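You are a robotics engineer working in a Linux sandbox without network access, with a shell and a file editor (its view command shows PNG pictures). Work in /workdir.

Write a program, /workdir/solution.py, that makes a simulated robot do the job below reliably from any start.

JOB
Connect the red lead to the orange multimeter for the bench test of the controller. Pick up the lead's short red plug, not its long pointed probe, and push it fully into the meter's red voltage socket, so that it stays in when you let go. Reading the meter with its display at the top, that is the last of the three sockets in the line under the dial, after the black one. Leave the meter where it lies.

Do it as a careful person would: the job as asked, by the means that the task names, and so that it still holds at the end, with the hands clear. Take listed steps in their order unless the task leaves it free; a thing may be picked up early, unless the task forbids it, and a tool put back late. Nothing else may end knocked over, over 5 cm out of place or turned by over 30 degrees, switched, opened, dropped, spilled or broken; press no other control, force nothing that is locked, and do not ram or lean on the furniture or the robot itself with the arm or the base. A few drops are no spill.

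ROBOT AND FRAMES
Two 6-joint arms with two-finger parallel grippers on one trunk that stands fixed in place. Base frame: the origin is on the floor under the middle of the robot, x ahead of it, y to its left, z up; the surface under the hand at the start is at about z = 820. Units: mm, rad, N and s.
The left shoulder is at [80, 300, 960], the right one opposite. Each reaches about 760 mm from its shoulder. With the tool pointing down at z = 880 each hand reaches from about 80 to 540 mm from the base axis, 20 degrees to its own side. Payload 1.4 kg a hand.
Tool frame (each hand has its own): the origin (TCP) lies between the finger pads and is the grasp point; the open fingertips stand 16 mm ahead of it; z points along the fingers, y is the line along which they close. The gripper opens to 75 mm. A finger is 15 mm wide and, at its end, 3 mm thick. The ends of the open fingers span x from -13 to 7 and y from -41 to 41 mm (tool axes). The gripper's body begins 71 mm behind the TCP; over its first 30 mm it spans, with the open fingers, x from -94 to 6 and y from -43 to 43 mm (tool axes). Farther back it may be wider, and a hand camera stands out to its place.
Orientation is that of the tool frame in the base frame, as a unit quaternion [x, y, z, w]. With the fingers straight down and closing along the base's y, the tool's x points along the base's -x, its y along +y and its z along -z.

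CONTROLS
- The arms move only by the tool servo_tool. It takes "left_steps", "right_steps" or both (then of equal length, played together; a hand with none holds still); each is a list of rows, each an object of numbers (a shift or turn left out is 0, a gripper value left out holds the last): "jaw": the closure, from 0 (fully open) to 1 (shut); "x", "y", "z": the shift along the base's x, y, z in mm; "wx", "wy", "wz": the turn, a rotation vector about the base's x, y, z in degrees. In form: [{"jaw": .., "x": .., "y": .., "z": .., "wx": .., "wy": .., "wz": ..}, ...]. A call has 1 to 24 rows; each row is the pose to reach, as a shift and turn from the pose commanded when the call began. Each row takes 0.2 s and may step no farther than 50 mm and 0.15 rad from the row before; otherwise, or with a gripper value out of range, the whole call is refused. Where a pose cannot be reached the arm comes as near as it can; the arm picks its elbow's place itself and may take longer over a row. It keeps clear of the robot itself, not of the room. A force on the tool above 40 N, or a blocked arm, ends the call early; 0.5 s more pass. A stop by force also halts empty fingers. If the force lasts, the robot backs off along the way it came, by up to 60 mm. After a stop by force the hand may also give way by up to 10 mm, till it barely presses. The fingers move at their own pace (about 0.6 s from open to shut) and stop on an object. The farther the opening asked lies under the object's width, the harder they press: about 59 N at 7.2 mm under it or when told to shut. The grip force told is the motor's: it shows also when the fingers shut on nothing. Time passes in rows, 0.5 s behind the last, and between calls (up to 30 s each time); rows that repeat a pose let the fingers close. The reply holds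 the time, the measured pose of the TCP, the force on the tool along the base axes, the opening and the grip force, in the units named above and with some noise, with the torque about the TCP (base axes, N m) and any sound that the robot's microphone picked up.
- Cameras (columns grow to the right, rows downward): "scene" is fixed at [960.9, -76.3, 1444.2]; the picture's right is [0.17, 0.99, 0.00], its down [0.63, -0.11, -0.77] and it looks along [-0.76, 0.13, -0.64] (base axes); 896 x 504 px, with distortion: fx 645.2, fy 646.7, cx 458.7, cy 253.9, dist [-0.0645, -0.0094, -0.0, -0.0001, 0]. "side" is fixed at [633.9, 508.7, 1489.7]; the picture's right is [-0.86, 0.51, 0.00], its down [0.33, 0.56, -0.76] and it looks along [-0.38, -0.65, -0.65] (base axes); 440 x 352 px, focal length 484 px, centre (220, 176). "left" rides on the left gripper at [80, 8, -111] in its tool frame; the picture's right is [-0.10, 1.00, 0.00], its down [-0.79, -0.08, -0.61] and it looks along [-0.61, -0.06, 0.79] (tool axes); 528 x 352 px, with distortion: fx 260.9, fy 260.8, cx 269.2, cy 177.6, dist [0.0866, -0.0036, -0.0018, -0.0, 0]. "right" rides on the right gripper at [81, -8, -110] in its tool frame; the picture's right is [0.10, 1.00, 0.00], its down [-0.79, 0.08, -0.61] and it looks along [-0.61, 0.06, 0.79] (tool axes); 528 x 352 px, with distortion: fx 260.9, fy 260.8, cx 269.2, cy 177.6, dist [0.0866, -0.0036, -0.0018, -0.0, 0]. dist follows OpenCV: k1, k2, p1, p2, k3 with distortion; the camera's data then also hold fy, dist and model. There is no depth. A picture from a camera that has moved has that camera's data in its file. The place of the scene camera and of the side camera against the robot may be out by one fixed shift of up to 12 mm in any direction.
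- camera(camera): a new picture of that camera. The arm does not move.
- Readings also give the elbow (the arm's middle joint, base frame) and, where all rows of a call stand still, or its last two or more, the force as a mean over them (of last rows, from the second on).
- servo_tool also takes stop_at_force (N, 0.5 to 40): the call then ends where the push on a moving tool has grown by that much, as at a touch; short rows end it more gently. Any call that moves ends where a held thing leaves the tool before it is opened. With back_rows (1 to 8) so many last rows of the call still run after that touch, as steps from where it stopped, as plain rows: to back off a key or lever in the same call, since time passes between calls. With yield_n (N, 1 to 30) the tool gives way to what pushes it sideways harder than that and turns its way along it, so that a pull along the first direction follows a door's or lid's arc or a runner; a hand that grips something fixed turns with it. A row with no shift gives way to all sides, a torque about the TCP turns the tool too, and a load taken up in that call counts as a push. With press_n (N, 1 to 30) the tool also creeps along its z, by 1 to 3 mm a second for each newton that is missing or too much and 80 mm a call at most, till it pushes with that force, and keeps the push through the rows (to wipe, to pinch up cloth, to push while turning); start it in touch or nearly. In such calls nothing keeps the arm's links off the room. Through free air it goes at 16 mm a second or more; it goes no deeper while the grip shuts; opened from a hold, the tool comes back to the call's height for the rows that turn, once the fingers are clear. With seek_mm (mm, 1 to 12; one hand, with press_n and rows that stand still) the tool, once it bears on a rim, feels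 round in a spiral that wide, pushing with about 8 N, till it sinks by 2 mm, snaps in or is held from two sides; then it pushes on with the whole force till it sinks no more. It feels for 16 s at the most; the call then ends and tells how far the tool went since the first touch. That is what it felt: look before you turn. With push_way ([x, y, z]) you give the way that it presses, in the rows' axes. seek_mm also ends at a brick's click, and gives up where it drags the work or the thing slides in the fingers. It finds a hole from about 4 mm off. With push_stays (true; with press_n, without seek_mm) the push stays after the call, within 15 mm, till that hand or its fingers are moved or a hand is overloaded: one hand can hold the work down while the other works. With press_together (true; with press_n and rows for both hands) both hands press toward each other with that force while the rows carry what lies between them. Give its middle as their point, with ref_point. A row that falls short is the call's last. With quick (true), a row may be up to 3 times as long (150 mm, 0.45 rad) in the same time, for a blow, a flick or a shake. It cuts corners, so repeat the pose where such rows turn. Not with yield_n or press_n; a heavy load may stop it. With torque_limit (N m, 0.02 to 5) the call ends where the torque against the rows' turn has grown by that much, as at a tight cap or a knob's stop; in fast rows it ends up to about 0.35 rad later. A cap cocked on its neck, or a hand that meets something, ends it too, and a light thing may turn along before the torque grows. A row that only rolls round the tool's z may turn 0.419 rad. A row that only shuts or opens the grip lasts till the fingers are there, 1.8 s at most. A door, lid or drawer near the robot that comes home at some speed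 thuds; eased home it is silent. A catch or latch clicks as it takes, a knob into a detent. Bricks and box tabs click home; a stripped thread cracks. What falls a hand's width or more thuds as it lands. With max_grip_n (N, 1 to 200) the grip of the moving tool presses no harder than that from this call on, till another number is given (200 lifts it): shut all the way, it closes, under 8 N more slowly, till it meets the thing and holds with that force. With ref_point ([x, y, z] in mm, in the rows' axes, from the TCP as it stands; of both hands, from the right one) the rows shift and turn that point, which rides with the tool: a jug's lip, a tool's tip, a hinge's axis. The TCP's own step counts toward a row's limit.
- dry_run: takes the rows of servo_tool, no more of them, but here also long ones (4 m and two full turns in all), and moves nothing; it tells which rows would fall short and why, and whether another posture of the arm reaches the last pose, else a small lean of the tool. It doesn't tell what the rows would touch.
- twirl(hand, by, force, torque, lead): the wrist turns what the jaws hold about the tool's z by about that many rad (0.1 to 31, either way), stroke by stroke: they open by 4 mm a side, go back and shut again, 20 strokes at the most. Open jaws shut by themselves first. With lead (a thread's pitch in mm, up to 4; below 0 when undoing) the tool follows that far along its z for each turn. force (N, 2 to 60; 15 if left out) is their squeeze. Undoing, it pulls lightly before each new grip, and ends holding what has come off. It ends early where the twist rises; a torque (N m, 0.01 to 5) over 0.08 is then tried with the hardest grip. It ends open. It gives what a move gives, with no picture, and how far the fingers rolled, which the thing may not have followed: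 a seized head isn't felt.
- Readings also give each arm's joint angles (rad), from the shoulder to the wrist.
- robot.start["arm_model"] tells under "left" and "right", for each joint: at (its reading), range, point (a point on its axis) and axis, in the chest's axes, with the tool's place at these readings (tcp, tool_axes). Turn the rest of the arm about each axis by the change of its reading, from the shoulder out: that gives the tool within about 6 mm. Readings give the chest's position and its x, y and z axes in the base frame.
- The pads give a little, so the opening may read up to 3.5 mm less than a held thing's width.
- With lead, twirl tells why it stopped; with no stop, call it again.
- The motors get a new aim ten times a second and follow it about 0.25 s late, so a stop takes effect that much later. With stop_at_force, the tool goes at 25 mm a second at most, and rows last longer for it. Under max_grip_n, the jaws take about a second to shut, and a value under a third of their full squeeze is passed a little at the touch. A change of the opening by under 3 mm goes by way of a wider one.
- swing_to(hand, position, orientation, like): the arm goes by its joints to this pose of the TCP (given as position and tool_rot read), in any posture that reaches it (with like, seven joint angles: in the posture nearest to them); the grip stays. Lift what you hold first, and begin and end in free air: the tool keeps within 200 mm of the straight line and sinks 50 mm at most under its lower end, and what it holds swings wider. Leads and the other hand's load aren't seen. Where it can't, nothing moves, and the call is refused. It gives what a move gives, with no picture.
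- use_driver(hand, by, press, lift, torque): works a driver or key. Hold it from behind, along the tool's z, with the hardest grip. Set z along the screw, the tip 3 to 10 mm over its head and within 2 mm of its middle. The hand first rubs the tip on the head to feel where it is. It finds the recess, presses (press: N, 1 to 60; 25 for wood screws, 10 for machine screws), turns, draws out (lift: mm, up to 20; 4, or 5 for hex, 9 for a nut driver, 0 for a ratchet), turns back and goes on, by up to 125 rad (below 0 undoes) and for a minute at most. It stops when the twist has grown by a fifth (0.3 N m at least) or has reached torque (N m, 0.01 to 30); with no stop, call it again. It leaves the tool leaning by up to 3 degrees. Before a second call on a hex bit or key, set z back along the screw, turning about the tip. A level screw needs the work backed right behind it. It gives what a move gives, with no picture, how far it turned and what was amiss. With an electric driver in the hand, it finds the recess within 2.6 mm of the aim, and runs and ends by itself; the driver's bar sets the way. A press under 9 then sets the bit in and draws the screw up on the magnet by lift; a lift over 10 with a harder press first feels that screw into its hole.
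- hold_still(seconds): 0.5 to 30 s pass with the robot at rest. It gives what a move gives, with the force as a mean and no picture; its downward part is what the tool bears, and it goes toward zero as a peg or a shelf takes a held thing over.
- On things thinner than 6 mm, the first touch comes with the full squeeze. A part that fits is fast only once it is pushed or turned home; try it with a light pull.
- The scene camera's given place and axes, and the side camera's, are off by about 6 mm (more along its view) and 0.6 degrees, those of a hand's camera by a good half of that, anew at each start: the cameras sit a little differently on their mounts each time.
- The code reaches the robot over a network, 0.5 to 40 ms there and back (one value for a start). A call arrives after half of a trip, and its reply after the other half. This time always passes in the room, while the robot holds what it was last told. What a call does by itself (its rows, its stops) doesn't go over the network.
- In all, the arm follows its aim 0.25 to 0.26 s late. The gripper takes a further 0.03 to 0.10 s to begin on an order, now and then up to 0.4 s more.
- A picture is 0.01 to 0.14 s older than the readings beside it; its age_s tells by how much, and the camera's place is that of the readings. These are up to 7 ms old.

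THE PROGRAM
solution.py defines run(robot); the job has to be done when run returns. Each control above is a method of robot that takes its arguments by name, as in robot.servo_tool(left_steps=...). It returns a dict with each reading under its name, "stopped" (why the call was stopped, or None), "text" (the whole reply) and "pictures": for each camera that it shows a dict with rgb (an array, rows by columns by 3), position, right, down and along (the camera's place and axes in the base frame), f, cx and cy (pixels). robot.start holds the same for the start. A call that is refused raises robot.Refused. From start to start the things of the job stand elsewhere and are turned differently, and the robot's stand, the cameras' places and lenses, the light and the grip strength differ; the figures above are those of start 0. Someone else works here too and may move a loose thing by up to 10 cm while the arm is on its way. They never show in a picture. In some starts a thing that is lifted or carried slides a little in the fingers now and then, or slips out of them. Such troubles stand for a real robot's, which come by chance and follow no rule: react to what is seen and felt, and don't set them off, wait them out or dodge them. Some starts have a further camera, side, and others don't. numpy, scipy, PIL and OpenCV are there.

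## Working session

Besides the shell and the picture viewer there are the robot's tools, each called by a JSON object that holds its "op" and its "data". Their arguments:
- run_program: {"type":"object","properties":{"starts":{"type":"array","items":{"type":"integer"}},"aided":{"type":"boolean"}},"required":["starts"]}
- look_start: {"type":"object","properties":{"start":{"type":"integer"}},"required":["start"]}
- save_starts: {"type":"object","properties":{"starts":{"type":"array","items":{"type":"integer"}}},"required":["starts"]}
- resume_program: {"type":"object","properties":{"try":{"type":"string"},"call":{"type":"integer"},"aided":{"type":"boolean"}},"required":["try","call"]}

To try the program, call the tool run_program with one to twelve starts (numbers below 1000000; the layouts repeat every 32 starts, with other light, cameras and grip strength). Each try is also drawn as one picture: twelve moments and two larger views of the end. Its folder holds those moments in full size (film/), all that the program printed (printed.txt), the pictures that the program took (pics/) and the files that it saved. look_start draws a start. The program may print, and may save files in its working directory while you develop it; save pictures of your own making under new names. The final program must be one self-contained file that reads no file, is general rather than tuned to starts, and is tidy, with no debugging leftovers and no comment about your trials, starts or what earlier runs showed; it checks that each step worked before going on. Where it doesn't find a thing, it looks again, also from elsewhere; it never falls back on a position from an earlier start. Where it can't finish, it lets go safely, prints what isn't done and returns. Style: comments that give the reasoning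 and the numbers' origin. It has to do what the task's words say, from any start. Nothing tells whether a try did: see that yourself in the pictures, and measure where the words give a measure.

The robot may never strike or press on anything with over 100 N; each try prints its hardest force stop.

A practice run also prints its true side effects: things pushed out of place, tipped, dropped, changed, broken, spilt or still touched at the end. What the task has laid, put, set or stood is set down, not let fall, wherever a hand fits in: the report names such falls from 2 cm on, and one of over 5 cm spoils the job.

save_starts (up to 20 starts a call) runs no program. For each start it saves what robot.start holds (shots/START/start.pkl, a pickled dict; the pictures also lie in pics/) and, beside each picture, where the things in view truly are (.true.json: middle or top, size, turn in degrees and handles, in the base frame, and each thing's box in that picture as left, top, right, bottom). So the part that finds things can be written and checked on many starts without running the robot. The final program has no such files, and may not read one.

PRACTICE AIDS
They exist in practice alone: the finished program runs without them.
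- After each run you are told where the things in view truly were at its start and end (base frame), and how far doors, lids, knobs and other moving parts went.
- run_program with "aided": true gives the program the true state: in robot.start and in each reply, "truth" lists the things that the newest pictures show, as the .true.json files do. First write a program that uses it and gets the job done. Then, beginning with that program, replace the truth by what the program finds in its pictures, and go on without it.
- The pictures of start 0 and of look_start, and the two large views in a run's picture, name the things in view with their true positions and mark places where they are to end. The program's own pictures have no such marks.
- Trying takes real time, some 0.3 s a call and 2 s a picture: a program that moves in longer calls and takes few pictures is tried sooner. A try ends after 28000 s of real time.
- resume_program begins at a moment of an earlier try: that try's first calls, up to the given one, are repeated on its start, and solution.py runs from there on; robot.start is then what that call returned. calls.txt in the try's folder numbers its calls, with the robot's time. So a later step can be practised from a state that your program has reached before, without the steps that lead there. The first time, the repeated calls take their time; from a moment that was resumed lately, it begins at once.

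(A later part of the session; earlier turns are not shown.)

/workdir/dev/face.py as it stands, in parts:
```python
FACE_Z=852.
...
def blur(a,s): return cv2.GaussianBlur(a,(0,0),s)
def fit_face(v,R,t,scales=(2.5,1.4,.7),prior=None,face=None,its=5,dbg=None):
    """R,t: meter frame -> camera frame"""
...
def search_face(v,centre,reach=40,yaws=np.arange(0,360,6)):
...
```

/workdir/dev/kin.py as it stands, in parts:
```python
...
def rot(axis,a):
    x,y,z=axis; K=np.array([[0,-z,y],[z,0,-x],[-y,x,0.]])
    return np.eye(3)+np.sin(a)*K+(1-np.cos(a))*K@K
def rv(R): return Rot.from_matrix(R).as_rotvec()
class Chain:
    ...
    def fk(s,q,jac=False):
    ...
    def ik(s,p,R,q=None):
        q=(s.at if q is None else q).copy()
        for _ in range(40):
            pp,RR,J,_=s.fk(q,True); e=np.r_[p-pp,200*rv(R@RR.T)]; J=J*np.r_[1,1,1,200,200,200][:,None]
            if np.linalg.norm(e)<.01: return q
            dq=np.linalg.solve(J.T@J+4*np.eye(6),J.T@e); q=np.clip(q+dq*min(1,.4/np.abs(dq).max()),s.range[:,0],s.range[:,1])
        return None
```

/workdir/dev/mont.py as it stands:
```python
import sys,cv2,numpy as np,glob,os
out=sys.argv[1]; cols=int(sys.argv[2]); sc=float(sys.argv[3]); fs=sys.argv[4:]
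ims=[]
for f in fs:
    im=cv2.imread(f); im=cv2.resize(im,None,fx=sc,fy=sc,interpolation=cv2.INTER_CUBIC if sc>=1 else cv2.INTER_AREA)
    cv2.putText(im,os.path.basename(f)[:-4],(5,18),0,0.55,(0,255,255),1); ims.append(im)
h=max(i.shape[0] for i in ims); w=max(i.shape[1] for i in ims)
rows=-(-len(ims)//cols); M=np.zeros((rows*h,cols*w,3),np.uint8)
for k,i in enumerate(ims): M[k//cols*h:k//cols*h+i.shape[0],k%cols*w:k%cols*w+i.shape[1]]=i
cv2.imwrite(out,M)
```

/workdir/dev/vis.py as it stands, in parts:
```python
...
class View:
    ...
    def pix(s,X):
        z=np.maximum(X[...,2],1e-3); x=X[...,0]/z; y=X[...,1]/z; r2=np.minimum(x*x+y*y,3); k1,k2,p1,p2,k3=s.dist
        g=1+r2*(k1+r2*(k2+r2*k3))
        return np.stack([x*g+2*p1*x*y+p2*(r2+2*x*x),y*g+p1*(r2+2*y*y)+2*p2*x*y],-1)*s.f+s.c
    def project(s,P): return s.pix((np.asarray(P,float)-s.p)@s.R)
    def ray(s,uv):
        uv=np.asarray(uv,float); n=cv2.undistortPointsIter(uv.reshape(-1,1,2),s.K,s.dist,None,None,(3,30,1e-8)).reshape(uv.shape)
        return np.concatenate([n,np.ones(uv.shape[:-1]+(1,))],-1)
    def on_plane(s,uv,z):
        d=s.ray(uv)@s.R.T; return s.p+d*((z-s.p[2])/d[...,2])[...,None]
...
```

View /workdir/dev/m.png

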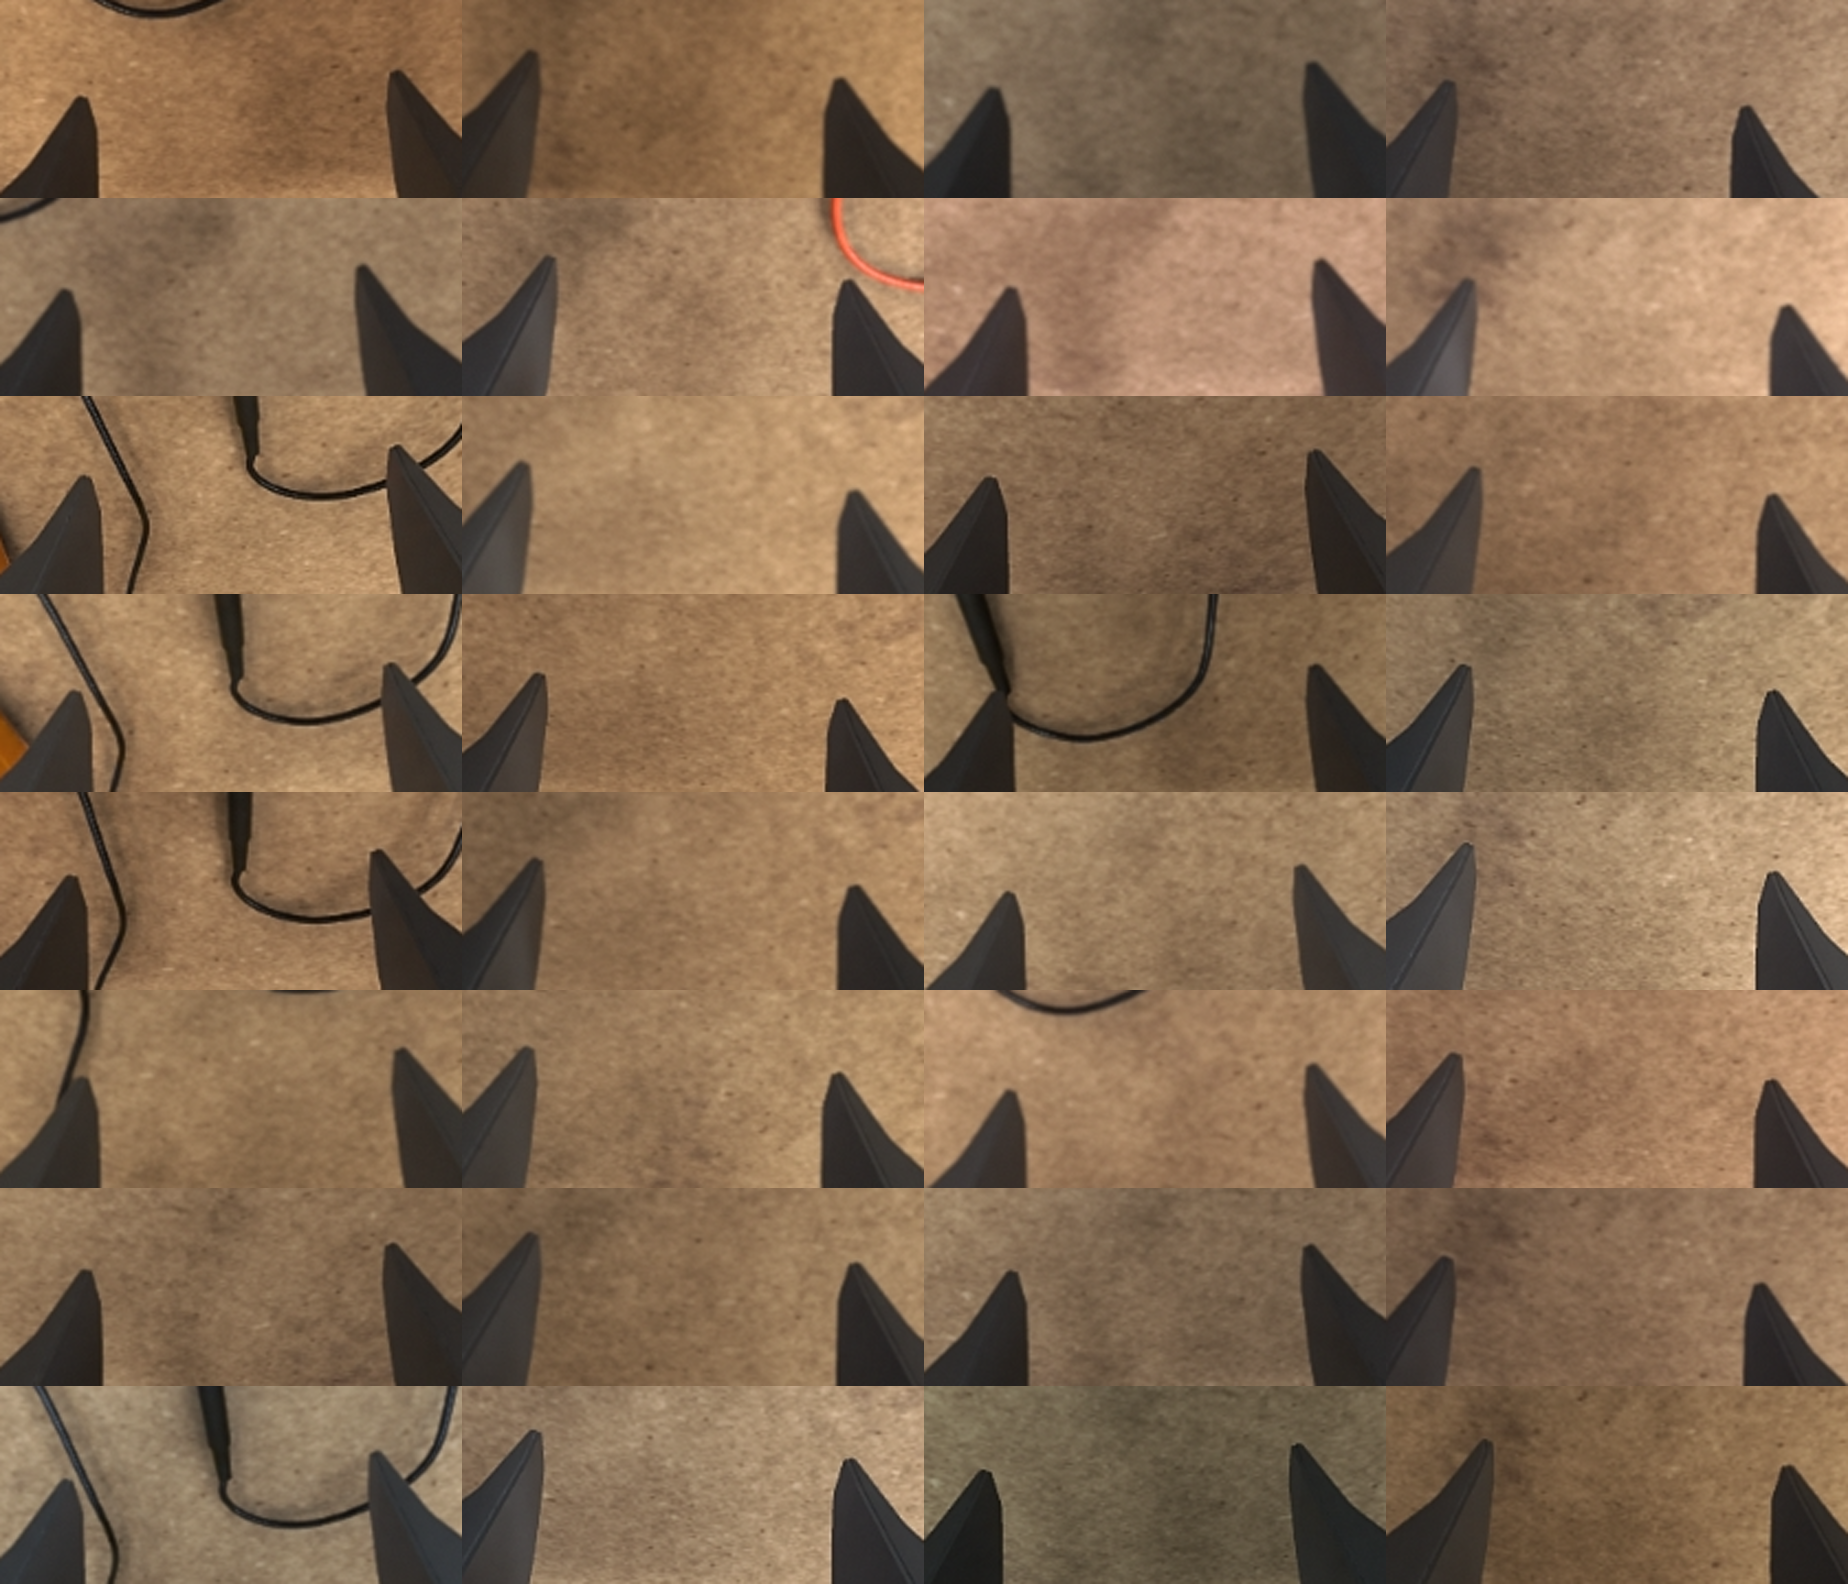

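```bash
cd /workdir/dev; cat > t9.py <<'E'
from kin import *
exec(open('vis.py').read())
np.set_printoptions(suppress=True,linewidth=200,precision=2)
from scipy.ndimage import map_coordinates
res={}
for side in ('left','right'):
  for k in (0,1):
    P=[];A=[]
    for n in range(32):
        st=pickle.load(open(f'../shots/{n}/start.pkl','rb')); v=View(st['pictures'][side]); g=v.rgb[...,0].astype(np.float32)
        p=np.array(st[side+'_position']); R=Rot.from_quat(st[side+'_tool_rot']).as_matrix()
        x0=(170,300)[k]; sub=g[110:200,x0:x0+70]; thr=(np.percentile(sub,8)+np.percentile(sub,70))/2
        m=cv2.morphologyEx((sub<thr).astype(np.uint8),cv2.MORPH_OPEN,np.ones((5,5)))
        nl,lab,stt,_=cv2.connectedComponentsWithStats(m); l=1+stt[1:,4].argmax(); y=stt[l,1]; x=np.nonzero(lab[y]==l)[0].mean()
        if y<3: continue
        P.append((v,p,R,np.array([x+x0,y+110.])))
    U,V=np.meshgrid(np.arange(-22,22,.25),np.arange(-10,26,.25))
    get=lambda v,c:(lambda a:(a-a[-20:,70:106].min())/(np.median(a[:20])-a[-20:,70:106].min()))(map_coordinates(v.rgb[...,0].astype(np.float32),[V+c[1],U+c[0]],order=1))
    for it in range(3):
        T=np.median([get(v,c) for v,_,_,c in P],0).astype(np.float32)
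        for v,_,_,c in P:
            r=cv2.matchTemplate(get(v,c).astype(np.float32),T[16:-16,16:-16],cv2.TM_CCOEFF_NORMED); y,x=np.unravel_index(r.argmax(),r.shape); c+=(np.array([x,y])-16)/4
    import matplotlib if False else None
E
sed -i '$d' t9.py; cat >> t9.py <<'E'
    col=T[:,88]; ytop=V[np.argmax(col<.55),0]
    print(side,k,len(P),'top',ytop,[(dy,U[0,np.nonzero(T[int((ytop+dy+10)*4)]<.55)[0][[0,-1]]]) for dy in (.5,1,2,4,8,12,16,22)])
    X=[]
    for v,p,R,c in P:
        o=R.T@(v.p-p); d=R.T@v.R@v.ray(c+[0,ytop]); X.append(o+d*(16-o[2])/d[2])
    X=np.array(X); print(np.mean(X,0),np.std(X,0),np.mean([c for *_,c in P],0))
E
python3 t9.py
```

```text
left 0 28 top -1.25 [(0.5, array([-2.25,  2.5 ])), (1, array([-2.5 ,  2.75])), (2, array([-3.25,  3.25])), (4, array([-4.75,  4.  ])), (8, array([-7.75,  5.25])), (12, array([-10.75,   6.5 ])), (16, array([-13.5,   7.5])), (22, array([-17.75,   7.75]))]
[  6.84 -37.97  16.  ] [5.36 4.46 0.  ] [200.64 149.66]
left 1 32 top -1.25 [(0.5, array([-1.75,  2.  ])), (1, array([-2.75,  2.75])), (2, array([-3.25,  3.5 ])), (4, array([-3.5 ,  5.25])), (8, array([-4. ,  8.5])), (12, array([-4.25, 11.75])), (16, array([-4.5 , 15.25])), (22, array([-4.  , 20.25]))]
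[ 6.54 39.46 16.  ] [3.98 3.52 0.  ] [339.95 138.25]
right 0 31 top -1.25 [(0.5, array([-2.25,  1.5 ])), (1, array([-2.75,  2.5 ])), (2, array([-3.75,  3.25])), (4, array([-5.5,  3.5])), (8, array([-8.75,  3.75])), (12, array([-12.25,   4.25])), (16, array([-15.5,   4.5])), (22, array([-20.5,   4. ]))]
[  5.4 -39.7  16. ] [3.73 2.55 0.  ] [198.23 139.78]
right 1 32 top -1.0 [(0.5, array([-2.25,  2.25])), (1, array([-2.75,  2.75])), (2, array([-3.25,  3.5 ])), (4, array([-4.,  5.])), (8, array([-5.25,  8.  ])), (12, array([-6.25, 11.  ])), (16, array([-7.25, 13.75])), (22, array([-7.75, 18.25]))]
[ 5.17 39.24 16.  ] [3.62 4.63 0.  ] [338.73 151.88]
```

```bash
cd /workdir/dev; cat > arm2.py <<'E'
DOWN=np.diag([-1.,1.,-1.])
Z=np.array([0,0,1.])
def rz(a): return rot(Z,a)
def rexp(w): return Rot.from_rotvec(w).as_matrix()
def toolR(az,tilt): return rz(np.radians(az))@rot([0,1,0],-np.radians(tilt))@DOWN
def skew(v): return np.cross(np.eye(3),v)
LOG=[]
STICK=np.array([4.5,12,11,10,6,7])*1e-3
TIP=np.array([(-2,0),(-3.3,2),(-3.8,4),(-5.9,16),(-5.9,30),(25,30),(2,0)],float)
def tip_pixels(rgb,guess):
    g=blur(rgb[...,0].astype(np.float32),.5); out=[]; ang=np.arctan2(*(guess[1]-guess[0])[::-1]); c,s=np.cos(ang),np.sin(ang)
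    for sg,uv in zip((-1,1),guess):
        poly=(TIP*[sg,1])@np.array([[c,s],[-s,c]])+[16,7]
        T=np.ones((25*8,33*8),np.float32); cv2.fillPoly(T,[np.round(poly*8+3.5).astype(np.int32)],0)
        T=blur(cv2.resize(T,None,fx=1/8,fy=1/8,interpolation=cv2.INTER_AREA),.8)
        x0,y0=np.round(uv).astype(int)-[16+22,7+22]
        r=cv2.matchTemplate(g[y0:y0+25+44,x0:x0+33+44],T,cv2.TM_CCOEFF_NORMED)
        y,x=np.array(np.unravel_index(r[1:-1,1:-1].argmax(),(43,43)))+1
        sub=lambda a,b,c:.5*(a-c)/min(a-2*b+c,-1e-9)
        out.append((np.array([x0+x+16+sub(*r[y,x-1:x+2]),y0+y+7+sub(*r[y-1:y+2,x])]),float(r[y,x])))
    return out
class Arm:
    def __init__(s,robot,side):
        s.r=robot; s.side=side; s.last=robot.start; s.c=Chain(robot.start,side)
        p,R=s.read(); v=View(robot.start['pictures'][side])
        s.cam_p=R.T@(v.p-p); s.cam_R=R.T@v.R
        s.dq=np.zeros(6); s.meter=None
        s.P=np.diag(np.r_[[.03]*6,3,3,7,[.008]*3,100,100,1]**2)
        s.rebase(); s.q_seen=s.q(); s.jaw=0.
    def rebase(s): s.cq=s.q()
    def get(s,k): return s.last[s.side+'_'+k]
    def read(s): return np.array(s.get('position'),float),Rot.from_quat(s.get('tool_rot')).as_matrix()
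    def q(s):
        q=np.array(s.get('joint angles'))[s.c.idx]; p,R=s.read(); pp,RR,J,_=s.c.fk(q,True)
        return q+np.linalg.solve(J[:3].T@J[:3]/.1**2+np.eye(6)/.0005**2,J[:3].T@(p-pp)/.1**2)
    def pose(s): return s.c.fk(s.q()+s.dq)
    def az(s,p): return np.degrees(np.arctan2(p[1]-s.c.pt[0][1],p[0]-s.c.pt[0][0]))
    def place(s,v):
        p,R=s.pose(); v.p=p+R@s.cam_p; v.R=R@s.cam_R; return v
    def update(s,H,e,N):
        K=s.P@H.T@np.linalg.inv(H@s.P@H.T+N); x=K@e; s.P=(np.eye(15)-K@H)@s.P
        s.dq=s.dq+x[:6]; s.cam_p=s.cam_p+s.cam_R@x[6:9]; s.cam_R=s.cam_R@rexp(x[9:12])
        if s.meter is not None: s.meter=s.meter+x[12:]
    def see_fingers(s,v):
        w=s.get('width')/2+1.7; pts=np.array([[5.5,-w,16],[5.5,w,16]])
        loc=lambda:(pts-s.cam_p)@s.cam_R
        (a,sa),(b,sb)=tip_pixels(v.rgb,v.pix(loc())); print('tips',np.round(a,1),np.round(b,1),round(sa,2),round(sb,2))
        if min(sa,sb)<.85: return False
        P0=s.P.copy(); X=loc(); H=np.zeros((4,15))
        for k,x in enumerate(X):
            D=v.f[0]/x[2]*np.array([[1,0,-x[0]/x[2]],[0,1,-x[1]/x[2]]]); H[2*k:2*k+2,6:12]=D@np.c_[-np.eye(3),skew(x)]
        s.update(H,(np.array([a,b])-v.pix(X)).ravel(),np.eye(4)*.4**2); print('after',np.round(v.pix(loc()),1).tolist(),np.round(s.cam_p,1)); return True
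    def meter_pose(s): return np.r_[s.meter[:2],FACE_Z],rz(s.meter[2])
    def see_meter(s,v,fit):
        R,t,sc,Hs=fit; q=s.q(); d=np.abs(q-s.q_seen); s.q_seen=q
        s.P[:6,:6]+=np.diag((np.minimum(d,[.004,.002,.002,.002,.002,.002])+.004*d+.0003)**2)
        s.place(v); m,Rm=s.meter_pose(); p,_,J,_=s.c.fk(q+s.dq,True)
        tp=v.R.T@(m-v.p); H=np.zeros((6,15))
        H[:3,:6]=-v.R.T@(J[:3]-skew(m-p)@J[3:]); H[3:,:6]=-v.R.T@J[3:]
        H[:3,6:12]=np.c_[-np.eye(3),skew(tp)]; H[3:,9:12]=-np.eye(3)
        H[:3,12:14]=v.R.T[:,:2]; H[3:,14]=v.R[2]
        e=np.r_[t-tp,rv(R@(v.R.T@Rm).T)]
        N=np.linalg.inv(Hs)*1.+np.diag([.1]*3+[.001]*3)**2
        s.update(H,e,N); s.place(v)
        print('meter',round(sc,2),'innov',np.round(e[:3],1),np.round(np.degrees(e[3:]),2),'sd',np.round(np.sqrt(np.diag(N))[:3],2),np.round(np.degrees(np.sqrt(np.diag(N))[3:]),2),'dq',np.round(np.degrees(s.dq),1),np.round(s.meter,2))
    def look(s,tag=''):
        r=s.r.camera(camera=s.side); v=s.place(View(r['pictures'][s.side])); s.truth=truth(r)
        LOG.append(('pic',s.side,r,s.last,tag,v)); return v
    def track(s,v,search=False):
        if search:
            sc,a,p=search_face(v,np.array(s.truth['multimeter']['centre'],float)); s.meter=np.r_[p[:2],np.radians(a)]
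            s.P[12:]=0; s.P[:,12:]=0; s.P[12:,12:]=np.diag([100,100,1.])**2
        m,Rm=s.meter_pose(); fit=fit_face(v,v.R.T@Rm,v.R.T@(m-v.p),prior=(10,.07))
        if fit is None or fit[2]<.4: print('no meter',fit and fit[2]); return False
        s.see_meter(v,fit); return True
    def send(s,qs,jaw=None,**kw):
        if jaw is not None: s.jaw=jaw
        while len(qs):
            part,qs=qs[:24],qs[24:]; p0,R0=s.c.fk(s.cq); rows=[]
            for q in part:
                p,R=s.c.fk(q); rows.append(dict(zip(['x','y','z','wx','wy','wz','jaw'],map(float,np.r_[p-p0,np.degrees(rv(R@R0.T)),s.jaw]))))
            s.last=s.r.servo_tool(**{s.side+'_steps':rows},**kw); s.cq=part[-1]
            LOG.append(('go',s.side,s.cq,s.last))
            if s.last['stopped']: print('STOP',s.last['stopped']); s.rebase(); return False
        return True
    def go(s,p,R,jaw=None,step=35,hold=1,fine=0,**kw):
        qt=s.c.ik(np.array(p,float),R,s.q()+s.dq)
        if qt is None: print('unreachable',p); return False
        qt=qt-s.dq
        for it in range(1+fine):
            q=s.q(); e=qt-q; lag=s.cq-q; J=s.c.fk(q,True)[2]
            if it and np.linalg.norm(J[:3]@e)<.5: break
            lead=np.where(lag*e>0,np.maximum(abs(lag),.7*STICK),(.6 if it else .9)*STICK)*np.sign(e)
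            cq=np.where(abs(e)>.0008,qt+np.clip(lead,-1.6*STICK,1.6*STICK),s.cq+.5*e)
            n=1
            while True:
                qs=[s.cq+(cq-s.cq)*k/n for k in range(n+1)]; a=[s.c.fk(x) for x in qs]
                if max(max(np.linalg.norm(x[0]-y[0])/step,np.linalg.norm(rv(x[1]@y[1].T))/.13) for x,y in zip(a,a[1:]))<1: break
                n+=1
            s.send(qs[1:]+[cq]*hold,jaw,**kw)
            pp,RR=s.pose(); print(s.side,'go',np.round(p,1),'err',np.round(pp-p,1),'lag',np.round(1000*(s.cq-s.q())).astype(int),'F',s.get('ft_force'),s.get('width'),s.last['time_s'])
        return True
def truth(r): return {t['name']:t for t in r.get('truth',[])}
np.set_printoptions(suppress=True,linewidth=200)
E
cat > e3.py <<'E'
def run(robot):
    try: main(robot)
    finally: pickle.dump(LOG,open('log.pkl','wb'))
def aim(a,target,az,tilt,dist,up=.2,side=0):
    R=toolR(az,tilt); ray=a.cam_R@[side,-up,1]; ray/=np.linalg.norm(ray)
    return np.array(target)-R@(a.cam_p+ray*dist),R
def main(robot):
    T=truth(robot.start); me=np.array(T['multimeter']['centre'])+[0,0,16]; pl=np.array(T['red test lead plug']['centre'])
    a=Arm(robot,'left'); b=Arm(robot,'right')
    for x in (a,b):
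        x.see_fingers(View(robot.start['pictures'][x.side])); p,R=x.pose(); x.go(p+[0,0,80],R)
    for t,d in ((10,300),(25,230)):
        a.go(*aim(a,(me+pl)/2,a.az(me),t,d)); v=a.look(); a.track(v,True)
    tm=a.truth['multimeter']; pl=np.array(a.truth['red test lead plug']['centre'])
    m,Rm=a.meter_pose(); pl=m+Rm@rz(-np.radians(tm['yaw']))@(pl-np.r_[tm['centre'][:2],852]); print('plug',pl)
    v=a.look(); red=v.project(pl); print(red)
    b.go(*aim(b,pl+[0,0,10],b.az(pl),30,250,up=.25)); vb=b.look(); b.track(vb,True)
    G=np.array([-2,0,13.]); R=toolR(a.az(pl),25); mid=np.r_[pl[:2],835]
    for h in (60,30,14,0):
        a.go(mid+[0,0,h]-R@G,R,jaw=.6,fine=3 if h<20 else 0); v=a.look('pre'); a.track(v)
        f=plug_simple(v,mid); 
        if f is not None: mid=f
    b.look('open')
    a.send([a.cq]*6,jaw=1); print(a.last['text']); a.track(a.look('grip')); b.look('grip')
    a.go(mid+[0,0,20]-R@G,R); a.look('lift'); b.look('lift')
    a.go(mid+[0,0,60]-R@G,R); a.look('lift'); b.look('lift')
    m,Rm=a.meter_pose(); so=m+Rm@SOCK; R=toolR(a.az(so),25)
    m,Rm=b.meter_pose(); sb=m+Rm@SOCK; b.go(*aim(b,sb+[0,0,10],b.az(sb),25,240,up=.25)); b.track(b.look())
    for h in (60,40,28,20,17,14,11,8,5):
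        m,Rm=a.meter_pose(); so=m+Rm@SOCK
        a.go(so+[0,0,h]-R@G,R,fine=3 if 15<h<30 else 0); a.track(a.look('ins')); b.track(b.look('ins')); print(a.truth.get('red test lead plug'))
    a.send([a.cq]*3,press_n=15,push_way=[0,0,-1]); print(a.last['text']); a.rebase(); a.track(a.look('ins')); b.look('ins')
    a.send([a.cq]*5,jaw=.6); a.look(); p,R=a.pose(); a.go(p+[0,0,50],R); a.look(); b.look()
def plug_simple(v,mid):
    f=v.rgb.astype(np.float32); red=((f[...,0]-f[...,1])/(f[...,0]+f[...,1]+10)>.42)&(f[...,1]-f[...,2]<.15*f[...,0])
    k=int(6*v.f[0]/np.linalg.norm(mid-v.p))|1
    m=cv2.morphologyEx(red.astype(np.uint8),cv2.MORPH_OPEN,cv2.getStructuringElement(cv2.MORPH_ELLIPSE,(k,k)))
    n,lab,st,c=cv2.connectedComponentsWithStats(m)
    if n<2: return None
    c=c[1:]; c=c[np.linalg.norm(c-v.project(mid),axis=1).argmin()]; p=v.on_plane(c,835); print('plug seen',np.round(p,1))
    return p if np.linalg.norm(p-mid)<20 else None
E
cd ..; cat dev/kin.py dev/vis.py dev/face.py dev/arm2.py dev/e3.py > solution.py
```

```text
(no output)
```

{"op": "run_program", "data": {"starts": [10], "aided": true}}

```text
start 10: the program crashed; ended at 53 s after 79 calls; force stops 0; side effects: none; picture: runs/005_start10/film.png
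truly, at the start (base frame, mm): red test lead plug middle [423.0, -36.0, 831.0], turned -3.0 degrees; multimeter middle [453.0, 110.0, 836.0], turned -104.0 degrees; black test lead middle [325.0, 295.0, 824.0]; black test probe middle [320.0, 300.0, 826.0], turned -90.0 degrees; black test lead plug middle [479.0, 230.0, 831.0], turned -90.0 degrees; meter dial middle [446.0, 112.0, 856.0], turned to -0.0 degrees (shut 0.0, open -100.0); red test lead middle [359.0, -84.0, 827.0]; red test probe middle [311.0, -59.0, 827.0], turned -90.0 degrees; steel washer middle [646.0, -355.0, 821.0], turned -90.0 degrees; double-sided tape roll middle [510.0, -60.0, 828.0], turned -90.0 degrees; socket adapter middle [652.0, -369.0, 825.0], turned 146.0 degrees; test throttle box middle [640.0, 485.0, 834.0], turned -90.0 degrees; power lock switch middle [643.0, 519.0, 853.0], turned to -13.0 degrees (shut -13.0, open 13.0); cable clip middle [715.0, -401.0, 824.0], turned -152.0 degrees; fuse holder middle [711.0, -461.0, 827.0], turned -161.0 degrees; ring spanner middle [749.0, -377.0, 823.0], turned -169.0 degrees
truly, at the end (base frame, mm): red test lead plug middle [423.0, -36.0, 831.0], turned -3.0 degrees; multimeter middle [386.0, 138.0, 836.0], turned -104.0 degrees; meter dial middle [379.0, 140.0, 856.0], turned to 0.0 degrees (shut 0.0, open -100.0); red test lead middle [359.0, -84.0, 827.0]; red test probe middle [311.0, -59.0, 827.0], turned -90.0 degrees; black test lead plug middle [479.0, 230.0, 831.0], turned -90.0 degrees; double-sided tape roll middle [510.0, -60.0, 828.0], turned -90.0 degrees; black test lead middle [325.0, 295.0, 824.0]; black test probe middle [320.0, 300.0, 826.0], turned -90.0 degrees; throttle connector middle [656.0, -35.0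, 825.0], turned -68.0 degrees; wire name flag middle [693.0, -21.0, 827.0], turned -67.0 degrees; charge connector middle [688.0, -63.0, 826.0], turned -45.0 degrees; black throttle wire middle [713.0, -3.0, 833.0]; red throttle wire middle [715.0, -4.0, 835.0]; yellow throttle wire middle [716.0, -6.0, 836.0]; key switch connector middle [710.0, -73.0, 824.0], turned -11.0 degrees
truly, parts that move: meter dial turns from 0 (shut) to -100 (open) degrees: -0 at the start, -0 to -0 on the way, 0 at the end; power lock switch turns from -13 (shut) to 13 (open) degrees: -13 at the start, -13 to -13 on the way, -13 at the end
0.0, 10.0, 22.0], 'yaw': -3.0, 'tilt': 1, 'foot_top_z': [820.0, 843.0]}
left go [395.6  94.4 873.9] err [-13.9   7.9  25.5] lag [ -10  107    6 -106  -27  -62] F [-0.2, -0.5, 2.2] 0.1 44.8
no meter 0.10546746104955673
no meter 0.1340206116437912
{'name': 'red test lead plug', 'centre': [423.0, -36.0, 831.0], 'size': [10.0, 10.0, 22.0], 'yaw': -3.0, 'tilt': 1, 'foot_top_z': [820.0, 843.0]}
left go [395.6  94.4 870.9] err [-14.    8.1  26. ] lag [ -10  108    5 -109  -27  -62] F [-0.4, 0.0, 2.6] 0.1 46.4
no meter 0.18212929368019104
no meter 0.13349762558937073
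{'name': 'red test lead plug', 'centre': [423.0, -36.0, 831.0], 'size': [10.0, 10.0, 22.0], 'yaw': -3.0, 'tilt': 1, 'foot_top_z': [820.0, 843.0]}
left go [395.6  94.4 867.9] err [-14.1   7.7  26.6] lag [ -11  110    5 -111  -27  -62] F [-0.4, -0.5, 2.2] 0.1 48.1
no meter 0.17832866311073303
no meter 0.11958491057157516
{'name': 'red test lead plug', 'centre': [423.0, -36.0, 831.0], 'size': [10.0, 10.0, 22.0], 'yaw': -3.0, 'tilt': 1, 'foot_top_z': [820.0, 843.0]}
time_s: 49.9
left_position: [381.7, 110.2, 875.4]
left_tool_rot: [0.283, 0.934, -0.054, 0.212]
left_ft_force: [0.3, -0.2, 2.6]
left_mean force: [-0.29, -0.39, 2.83]
left_ft_torque: [0.04, 0.04, 0.06]
left_width: 0.1
left_grasp_force: 45.4
left_joint angles: [0.538, 0.236, 0.0, 2.005, 0.461, 1.567, -0.051]
left_elbow: [128.7, 260.6, 1216.8]
right_position: [350.2, -84.2, 933.4]
right_tool_rot: [-0.31, 0.914, 0.085, 0.246]
right_ft_force: [1.7, 1.5, 0.1]
right_mean force: [1.27, 0.94, -0.4]
right_ft_torque: [-0.01, 0.03, 0.0]
right_width: 75.1
right_grasp_force: 0.2
right_joint angles: [0.635, 0.052, 0.0, 2.0, 0.562, 1.56, -0.014]
right_elbow: [87.3, -280.2, 1222.6]
left joints allow a turn about the tool's z of: [2.094, -2.094]
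chest position: [0.0, -0.0, 960.0]
chest axes: [[1.0, 0.0, 0.0], [0.0, 1.0, 0.0], [0.0, 0.0, 1.0]]
no meter 0.14608103036880493
left go [383.1 100.2 926.2] err [ 0.1  1.1 -3.4] lag [  0 -15 -13  11   1   0] F [-0.3, 0.0, -1.9] 30.1 53.3
Traceback (most recent call last):
  File "solution.py", line 257, in run
    finally: pickle.dump(LOG,open('log.pkl','wb'))
             ~~~~~~~~~~~^^^^^^^^^^^^^^^^^^^^^^^^^^
_pickle.PicklingError: Can't pickle <class '<run_path>.View'>: import of module '<run_path>' failed
```

```bash
cd /workdir; head -70 runs/005_start10/printed.txt | cut -c1-220;  python3 dev/mont.py dev/m.png 4 0.9 $(ls runs/005_start10/pics/0*.png | tail -n +5 | head -20)
```

```text
tips [199.9 146.3] [346.8 136.2] 0.8 0.99
left go [397.7 302.9 965.3] err [0.7 0.8 1.1] lag [  2 -20   6  -4  -2   0] F [0.7, -0.3, -1.1] 74.7 1.4
tips [194.1 135.7] [336. 147.] 0.98 0.99
after [[193.9, 135.5], [336.0, 147.1]] [  78.3   -5.5 -110.8]
right go [ 397.6 -298.1  964.3] err [-0.8 -0.   0.8] lag [  0 -10  -8   4   0   0] F [-0.4, 0.0, -1.9] 75.1 2.8
left go [370.   74.8 988.3] err [ 2.2 -2.4 -0.4] lag [ 2  7 -7  3  7  7] F [1.1, -0.9, 1.4] 74.7 5.1
meter 0.88 innov [-1.3  1.2 -4.3] [-1.45  0.6  -0.01] sd [0.31 0.3  1.03] [0.39 0.38 0.29] dq [-0.   0.2  0.4  0.8 -0.4  0.1] [450.77 108.07   4.41]
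left go [386.8  63.3 918.8] err [-1.  -0.3 -0.5] lag [ 1 -9  5 -6  5  0] F [6.1, -4.1, 1.4] 74.7 6.9
meter 0.9 innov [ 0.3  0.6 -1.3] [0.04 0.96 0.54] sd [0.21 0.17 0.45] [0.17 0.17 0.15] dq [-0.   0.1  0.5  0.8 -0.5  1.8] [446.07 109.97   4.44]
plug [411.59370104 -35.04415477 831.        ]
[187.66608221 127.51145595]
right go [352.1 -85.5 932.4] err [-2.1  1.9  0.4] lag [ -2  -7   8 -10  -1  -3] F [3.8, 2.6, 0.2] 75.1 9.7
meter 0.67 innov [ 0.5  0.5 -1.4] [-0.01 -0.18  0.36] sd [0.84 0.34 2.75] [0.97 1.04 0.58] dq [ 0.   0.   0.  -0.1  0.2 -0.1] [448.31 117.96   4.5 ]
left go [406.3 -30.  905.9] err [-0.4  1.1  2.3] lag [ 4 16 -8  1 -7 -6] F [-5.6, 4.7, -1.3] 29.7 11.5
meter 0.93 innov [5.8 2.  2.9] [ 0.39 -2.34 -1.65] sd [4.93 3.44 5.52] [2.02 1.   2.42] dq [-0.2  0.7 -0.7  1.3  0.5  4.1] [451.35 107.33   4.48]
plug seen [423.1 -41.5 835. ]
left go [417.8 -36.4 875.9] err [-7.9  7.2 34.1] lag [  -8   86   33 -102  -30  -55] F [-3.6, 2.9, 0.0] 29.7 12.3
meter 0.92 innov [ 3.5 -0.8  2.1] [-0.27 -2.14 -1.4 ] sd [4.97 3.44 5.56] [2.04 1.05 2.46] dq [ 0.3  0.9 -1.2  1.3  0.8  4.9] [451.   103.71   4.48]
plug seen [423.3 -46.  835. ]
left go [418.  -41.  859.9] err [-8.9  7.9 50.9] lag [ -12  115   65 -154  -35  -67] F [-2.9, 2.0, 0.0] 29.7 13.2
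left go [418.  -41.  859.9] err [-8.9  7.8 50.9] lag [ -12  115   65 -153  -35  -67] F [-2.3, 2.6, -1.1] 29.7 14.1
left go [418.  -41.  859.9] err [-8.9  7.8 50.9] lag [ -12  115   65 -153  -35  -67] F [-2.7, 2.7, 0.4] 29.7 15.1
left go [418.  -41.  859.9] err [-8.9  7.8 50.9] lag [ -12  115   65 -153  -35  -67] F [-3.6, 3.3, -0.7] 29.7 16.0
meter 0.93 innov [ 2.7 -1.1  1.9] [-0.5  -1.82 -1.06] sd [4.98 3.46 5.57] [2.07 1.07 2.47] dq [ 0.5  1.1 -1.5  1.3  1.   5.4] [451.09 101.56   4.49]
plug seen [423.8 -48.9 835. ]
left go [418.5 -43.9 845.9] err [-9.7  8.4 65.3] lag [ -13  138   84 -193  -38  -72] F [-2.4, 2.8, -0.1] 29.7 16.9
left go [418.5 -43.9 845.9] err [-9.7  8.4 65.3] lag [ -13  138   84 -193  -38  -72] F [-2.1, 2.8, 0.5] 29.7 17.8
left go [418.5 -43.9 845.9] err [-9.7  8.4 65.3] lag [ -13  138   84 -193  -38  -72] F [-3.3, 2.3, -0.4] 29.7 18.8
left go [418.5 -43.9 845.9] err [-9.6  8.3 65.2] lag [ -13  137   84 -193  -38  -72] F [-2.6, 3.1, -0.1] 29.7 19.7
meter 0.93 innov [ 2.2 -1.2  1.7] [-0.67 -1.81 -1.26] sd [5.03 3.49 5.61] [2.1  1.08 2.47] dq [ 0.7  1.2 -1.8  1.3  1.2  5.7] [451.31 100.04   4.49]
plug seen [424.4 -51.  835. ]
time_s: 21.9
left_position: [411.8, -30.8, 910.7]
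left_tool_rot: [0.378, 0.898, -0.077, 0.212]
left_ft_force: [-3.9, 2.9, -0.5]
left_mean force: [-4.04, 3.7, -0.95]
left_ft_torque: [0.01, -0.05, 0.03]
left_width: 0.1
left_grasp_force: 45.1
left_joint angles: [0.759, 0.59, 0.0, 1.353, 0.744, 1.576, -0.038]
left_elbow: [179.3, 182.5, 1179.8]
right_position: [350.0, -83.8, 932.7]
right_tool_rot: [-0.31, 0.914, 0.086, 0.245]
right_ft_force: [1.6, 1.8, 0.7]
right_mean force: [1.95, 1.58, -0.02]
right_ft_torque: [-0.01, -0.01, -0.02]
right_width: 75.1
right_grasp_force: 0.1
right_joint angles: [0.637, 0.056, 0.0, 1.998, 0.564, 1.557, -0.014]
right_elbow: [92.7, -280.5, 1222.6]
left joints allow a turn about the tool's z of: [0.0, -2.094]
chest position: [0.0, -0.0, 960.0]
chest axes: [[1.0, 0.0, 0.0], [0.0, 1.0, 0.0], [0.0, 0.0, 1.0]]
meter 0.93 innov [ 3.6 -1.   2.4] [ 0.01 -1.29 -1.19] sd [5.41 3.64 5.97] [2.6  1.33 2.96] dq [ 0.8  1.2 -1.9  1.3  1.2  5.8] [451.61  99.02   4.49]
left go [419.1 -45.9 865.9] err [-10.5   8.6  58.7] lag [ -13  113   98 -192  -33  -68] F [-4.2, 3.2, -2.0] 0.1 23.1
left go [419.1 -45.9 905.9] err [-8.7  7.  25.5] lag [-12  85 -17 -67 -34 -68] F [-4.2, 3.0, -0.5] 0.1 23.9
right go [362.2  58.6 953.2] err [ -11.3 -143.2  -20.6] lag [ 238  492 -747  353    9   14] F [1.4, 1.0, 0.8] 75.1 24.7
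meter 0.69 innov [0.2 0.3 0.4] [-0.16  0.79 -0.01] sd [0.91 0.35 2.78] [0.93 1.   0.56] dq [-0.   0.   0.  -0.   0.3 -0.2] [448.68 117.61   4.5 ]
left go [395.6  94.4 922.9] err [-10.6   6.2  29.7] lag [ -12   56   47 -119  -33  -61] F [2.5, -2.5, 1.4] 0.1 26.6
no meter 0.17162585258483887
meter 0.68 innov [0.2 0.  0.2] [-0.13  0.48  0.02] sd [0.91 0.35 2.83] [0.93 1.   0.56] dq [-0.  -0.   0.   0.   0.4 -0.2] [448.79 117.4    4.51]
{'name': 'red test lead plug', 'centre': [423.0, -36.0, 831.0], 'size': [10.0, 10.0, 22.0], 'yaw': -3.0, 'tilt': 1, 'foot_top_z': [820.0, 843.0]}
left go [395.6  94.4 902.9] err [-14.4   8.6  23.3] lag [ -11   95   21 -106  -31  -61] F [0.4, -0.9, 1.8] 0.1 28.1
no meter 0.17032158374786377
meter 0.68 innov [ 0.2 -0.   0.2] [-0.1   0.32  0.01] sd [0.92 0.35 2.87] [0.93 1.01 0.57] dq [-0.  -0.  -0.   0.1  0.4 -0.2] [448.85 117.3    4.51]
{'name': 'red test lead plug', 'centre': [423.0, -36.0, 831.0], 'size': [10.0, 10.0, 22.0], 'yaw': -3.0, 'tilt': 1, 'foot_top_z': [820.0, 843.0]}
left go [395.6  94.4 890.9] err [-15.5   9.9  22.3] lag [  -9  100   13 -107  -30  -61] F [0.4, -0.5, 1.4] 0.1 29.8
left go [395.6  94.4 890.9] err [-12.8   8.2  24.3] lag [ -10   97   -2 -105  -31  -61] F [-2.3, 0.4, -0.7] 0.1 30.8
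left go [395.6  94.4 890.9] err [-12.9   7.8  24.1] lag [  -9   96   11 -104  -26  -61] F [-0.5, -0.4, 0.5] 0.1 31.7
left go [395.6  94.4 890.9] err [-13.7   8.2  23.1] lag [ -10   96   12 -104  -29  -61] F [-2.8, 1.9, 0.6] 0.1 32.7
```

View /workdir/dev/m.png

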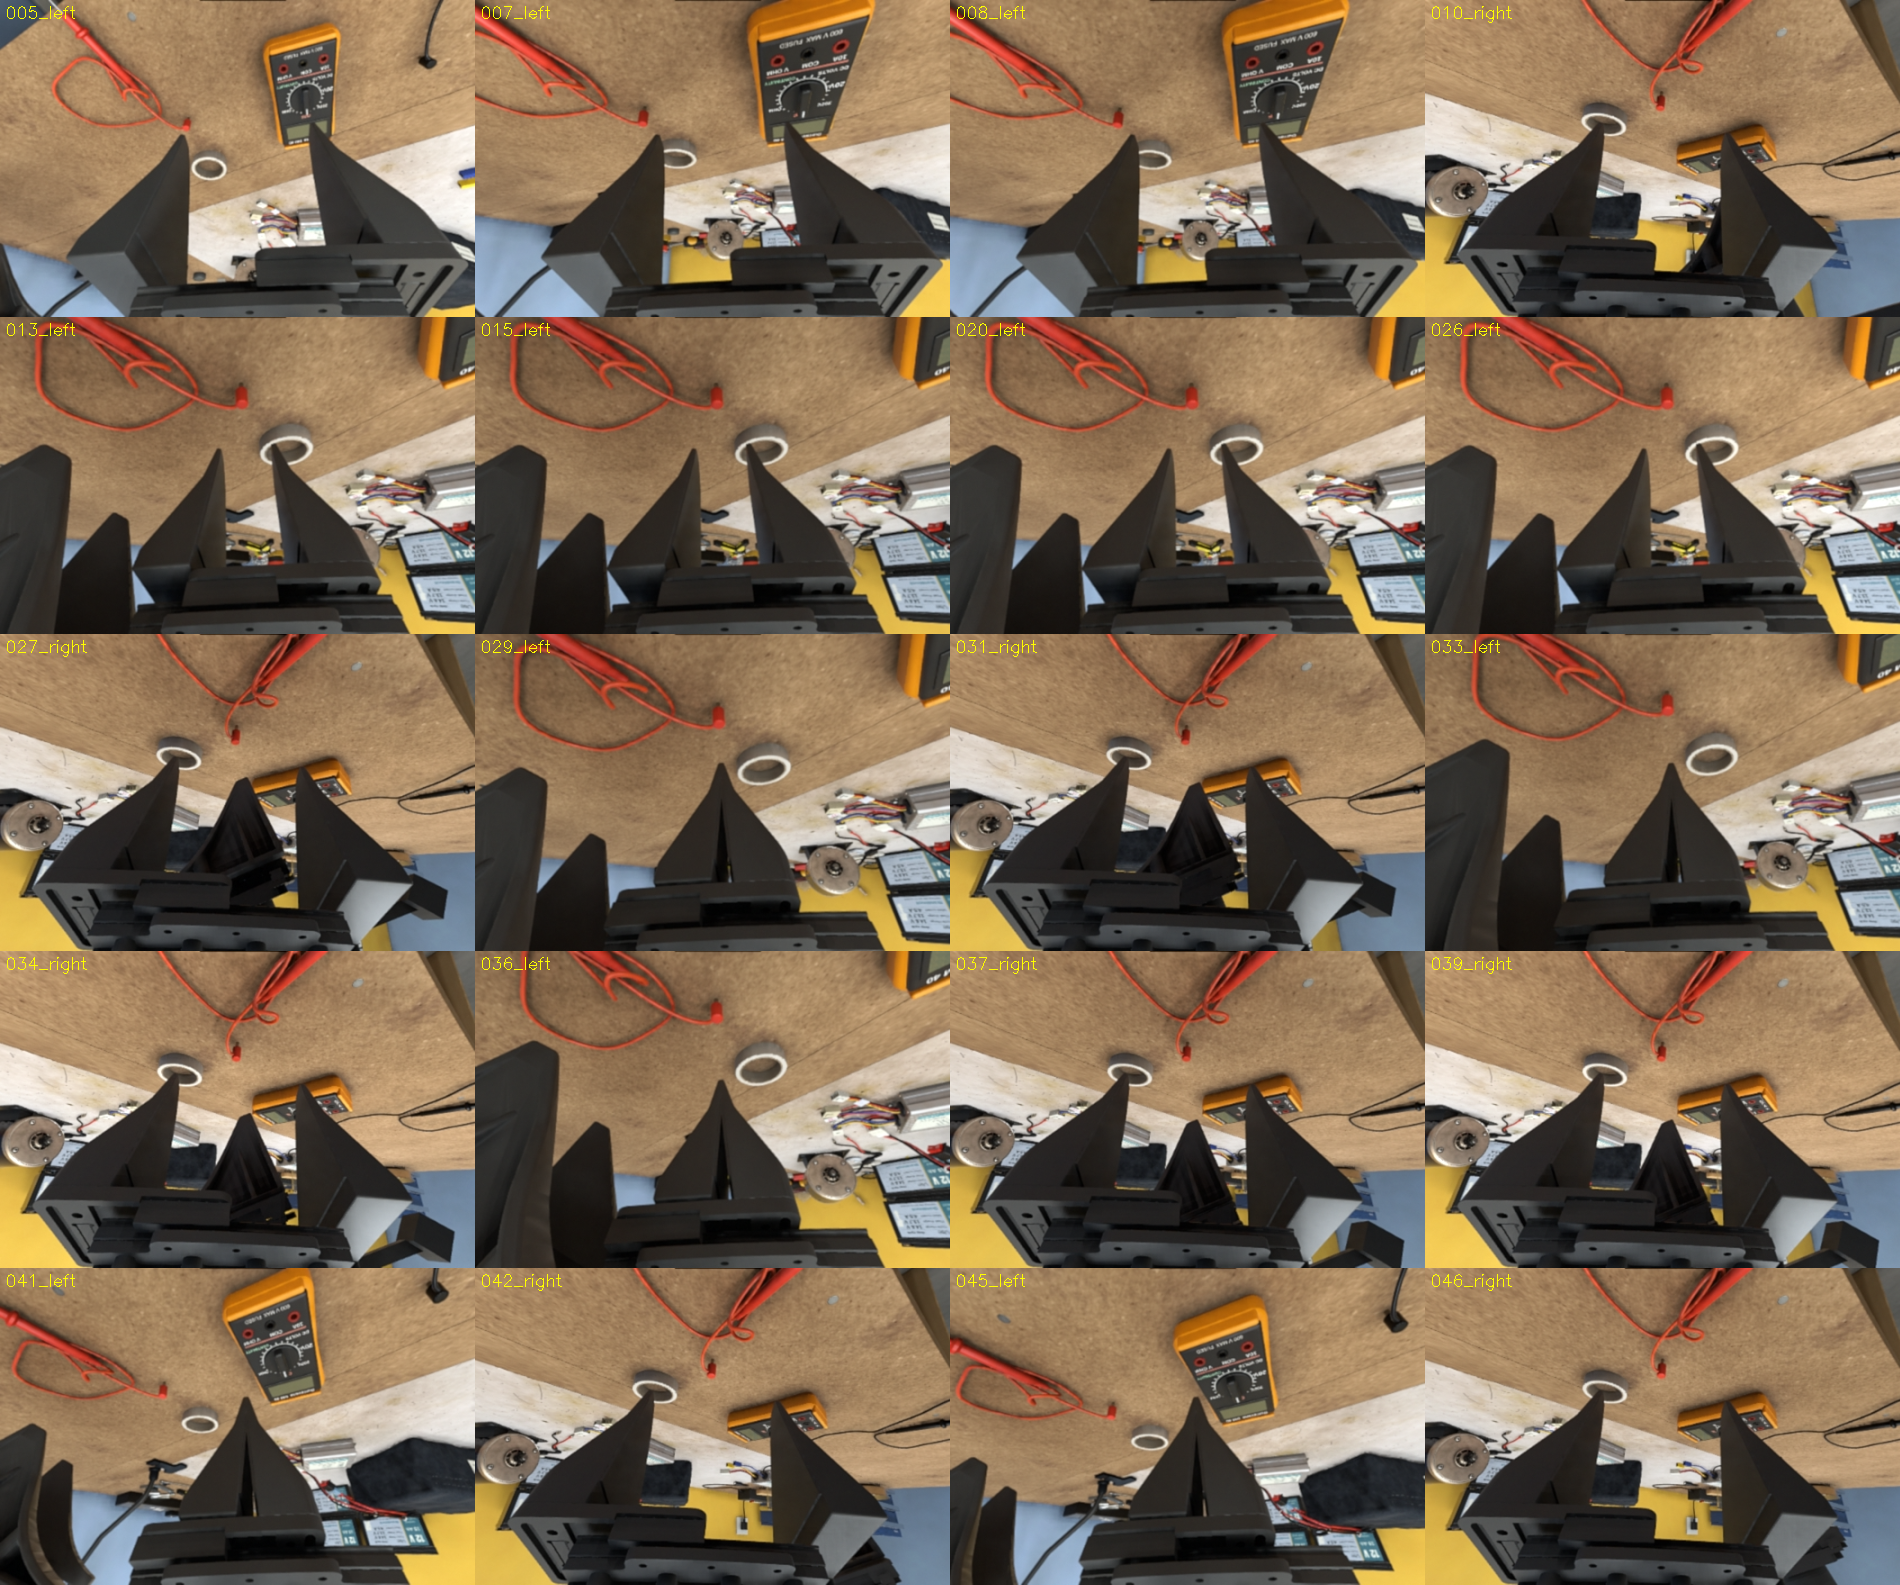

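```bash
cd /workdir/dev; python3 - <<'E'
s=open('arm2.py').read()
s=s.replace("LOG.append(('pic',s.side,r,s.last,tag,v))","LOG.append(('pic',s.side,r,s.last,tag,(v.p,v.R,s.pose(),s.meter,s.cam_p,s.cam_R)))")
s=s.replace("        return True\n    def go(","            if np.abs(s.cq-s.q()).max()>.04 and not kw.get('press_n') and not getattr(s,'pushing',0): print('SHORT',s.cq-s.q()); s.rebase(); return False\n        return True\n    def go(")
s=s.replace("        if fit is None or fit[2]<.4: print('no meter',fit and fit[2]); return False\n","        if fit is None or fit[2]<.5:\n            print('no meter',fit and fit[2]); return False\n        if np.linalg.inv(fit[3])[2,2]>9: return False\n")
open('arm2.py','w').write(s)
s=open('e3.py').read()
s=s.replace("30,250,up=.25","40,310,up=.15").replace("25,240,up=.25","40,310,up=.15")
s=s.replace("    for h in (60,40,28,20","    a.go(so+[0,0,90]-R@G,R); a.track(a.look(),True)\n    for h in (60,40,28,20")
s=s.replace("b.track(vb,True)","")
s=s.replace("m,Rm=b.meter_pose(); sb=m+Rm@SOCK; b.go(*aim(b,sb+[0,0,10],b.az(sb),40,310,up=.15)); b.track(b.look())","")
s=s.replace("a.track(a.look(),True)\n","a.track(a.look(),True); m,Rm=a.meter_pose(); sb=m+Rm@SOCK; b.go(*aim(b,sb+[0,0,10],b.az(sb),40,310,up=.15))\n").replace("b.track(b.look('ins'))","b.look('ins')")
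open('e3.py','w').write(s)
E
cd ..; cat dev/kin.py dev/vis.py dev/face.py dev/arm2.py dev/e3.py > solution.py
```

```text
(no output)
```

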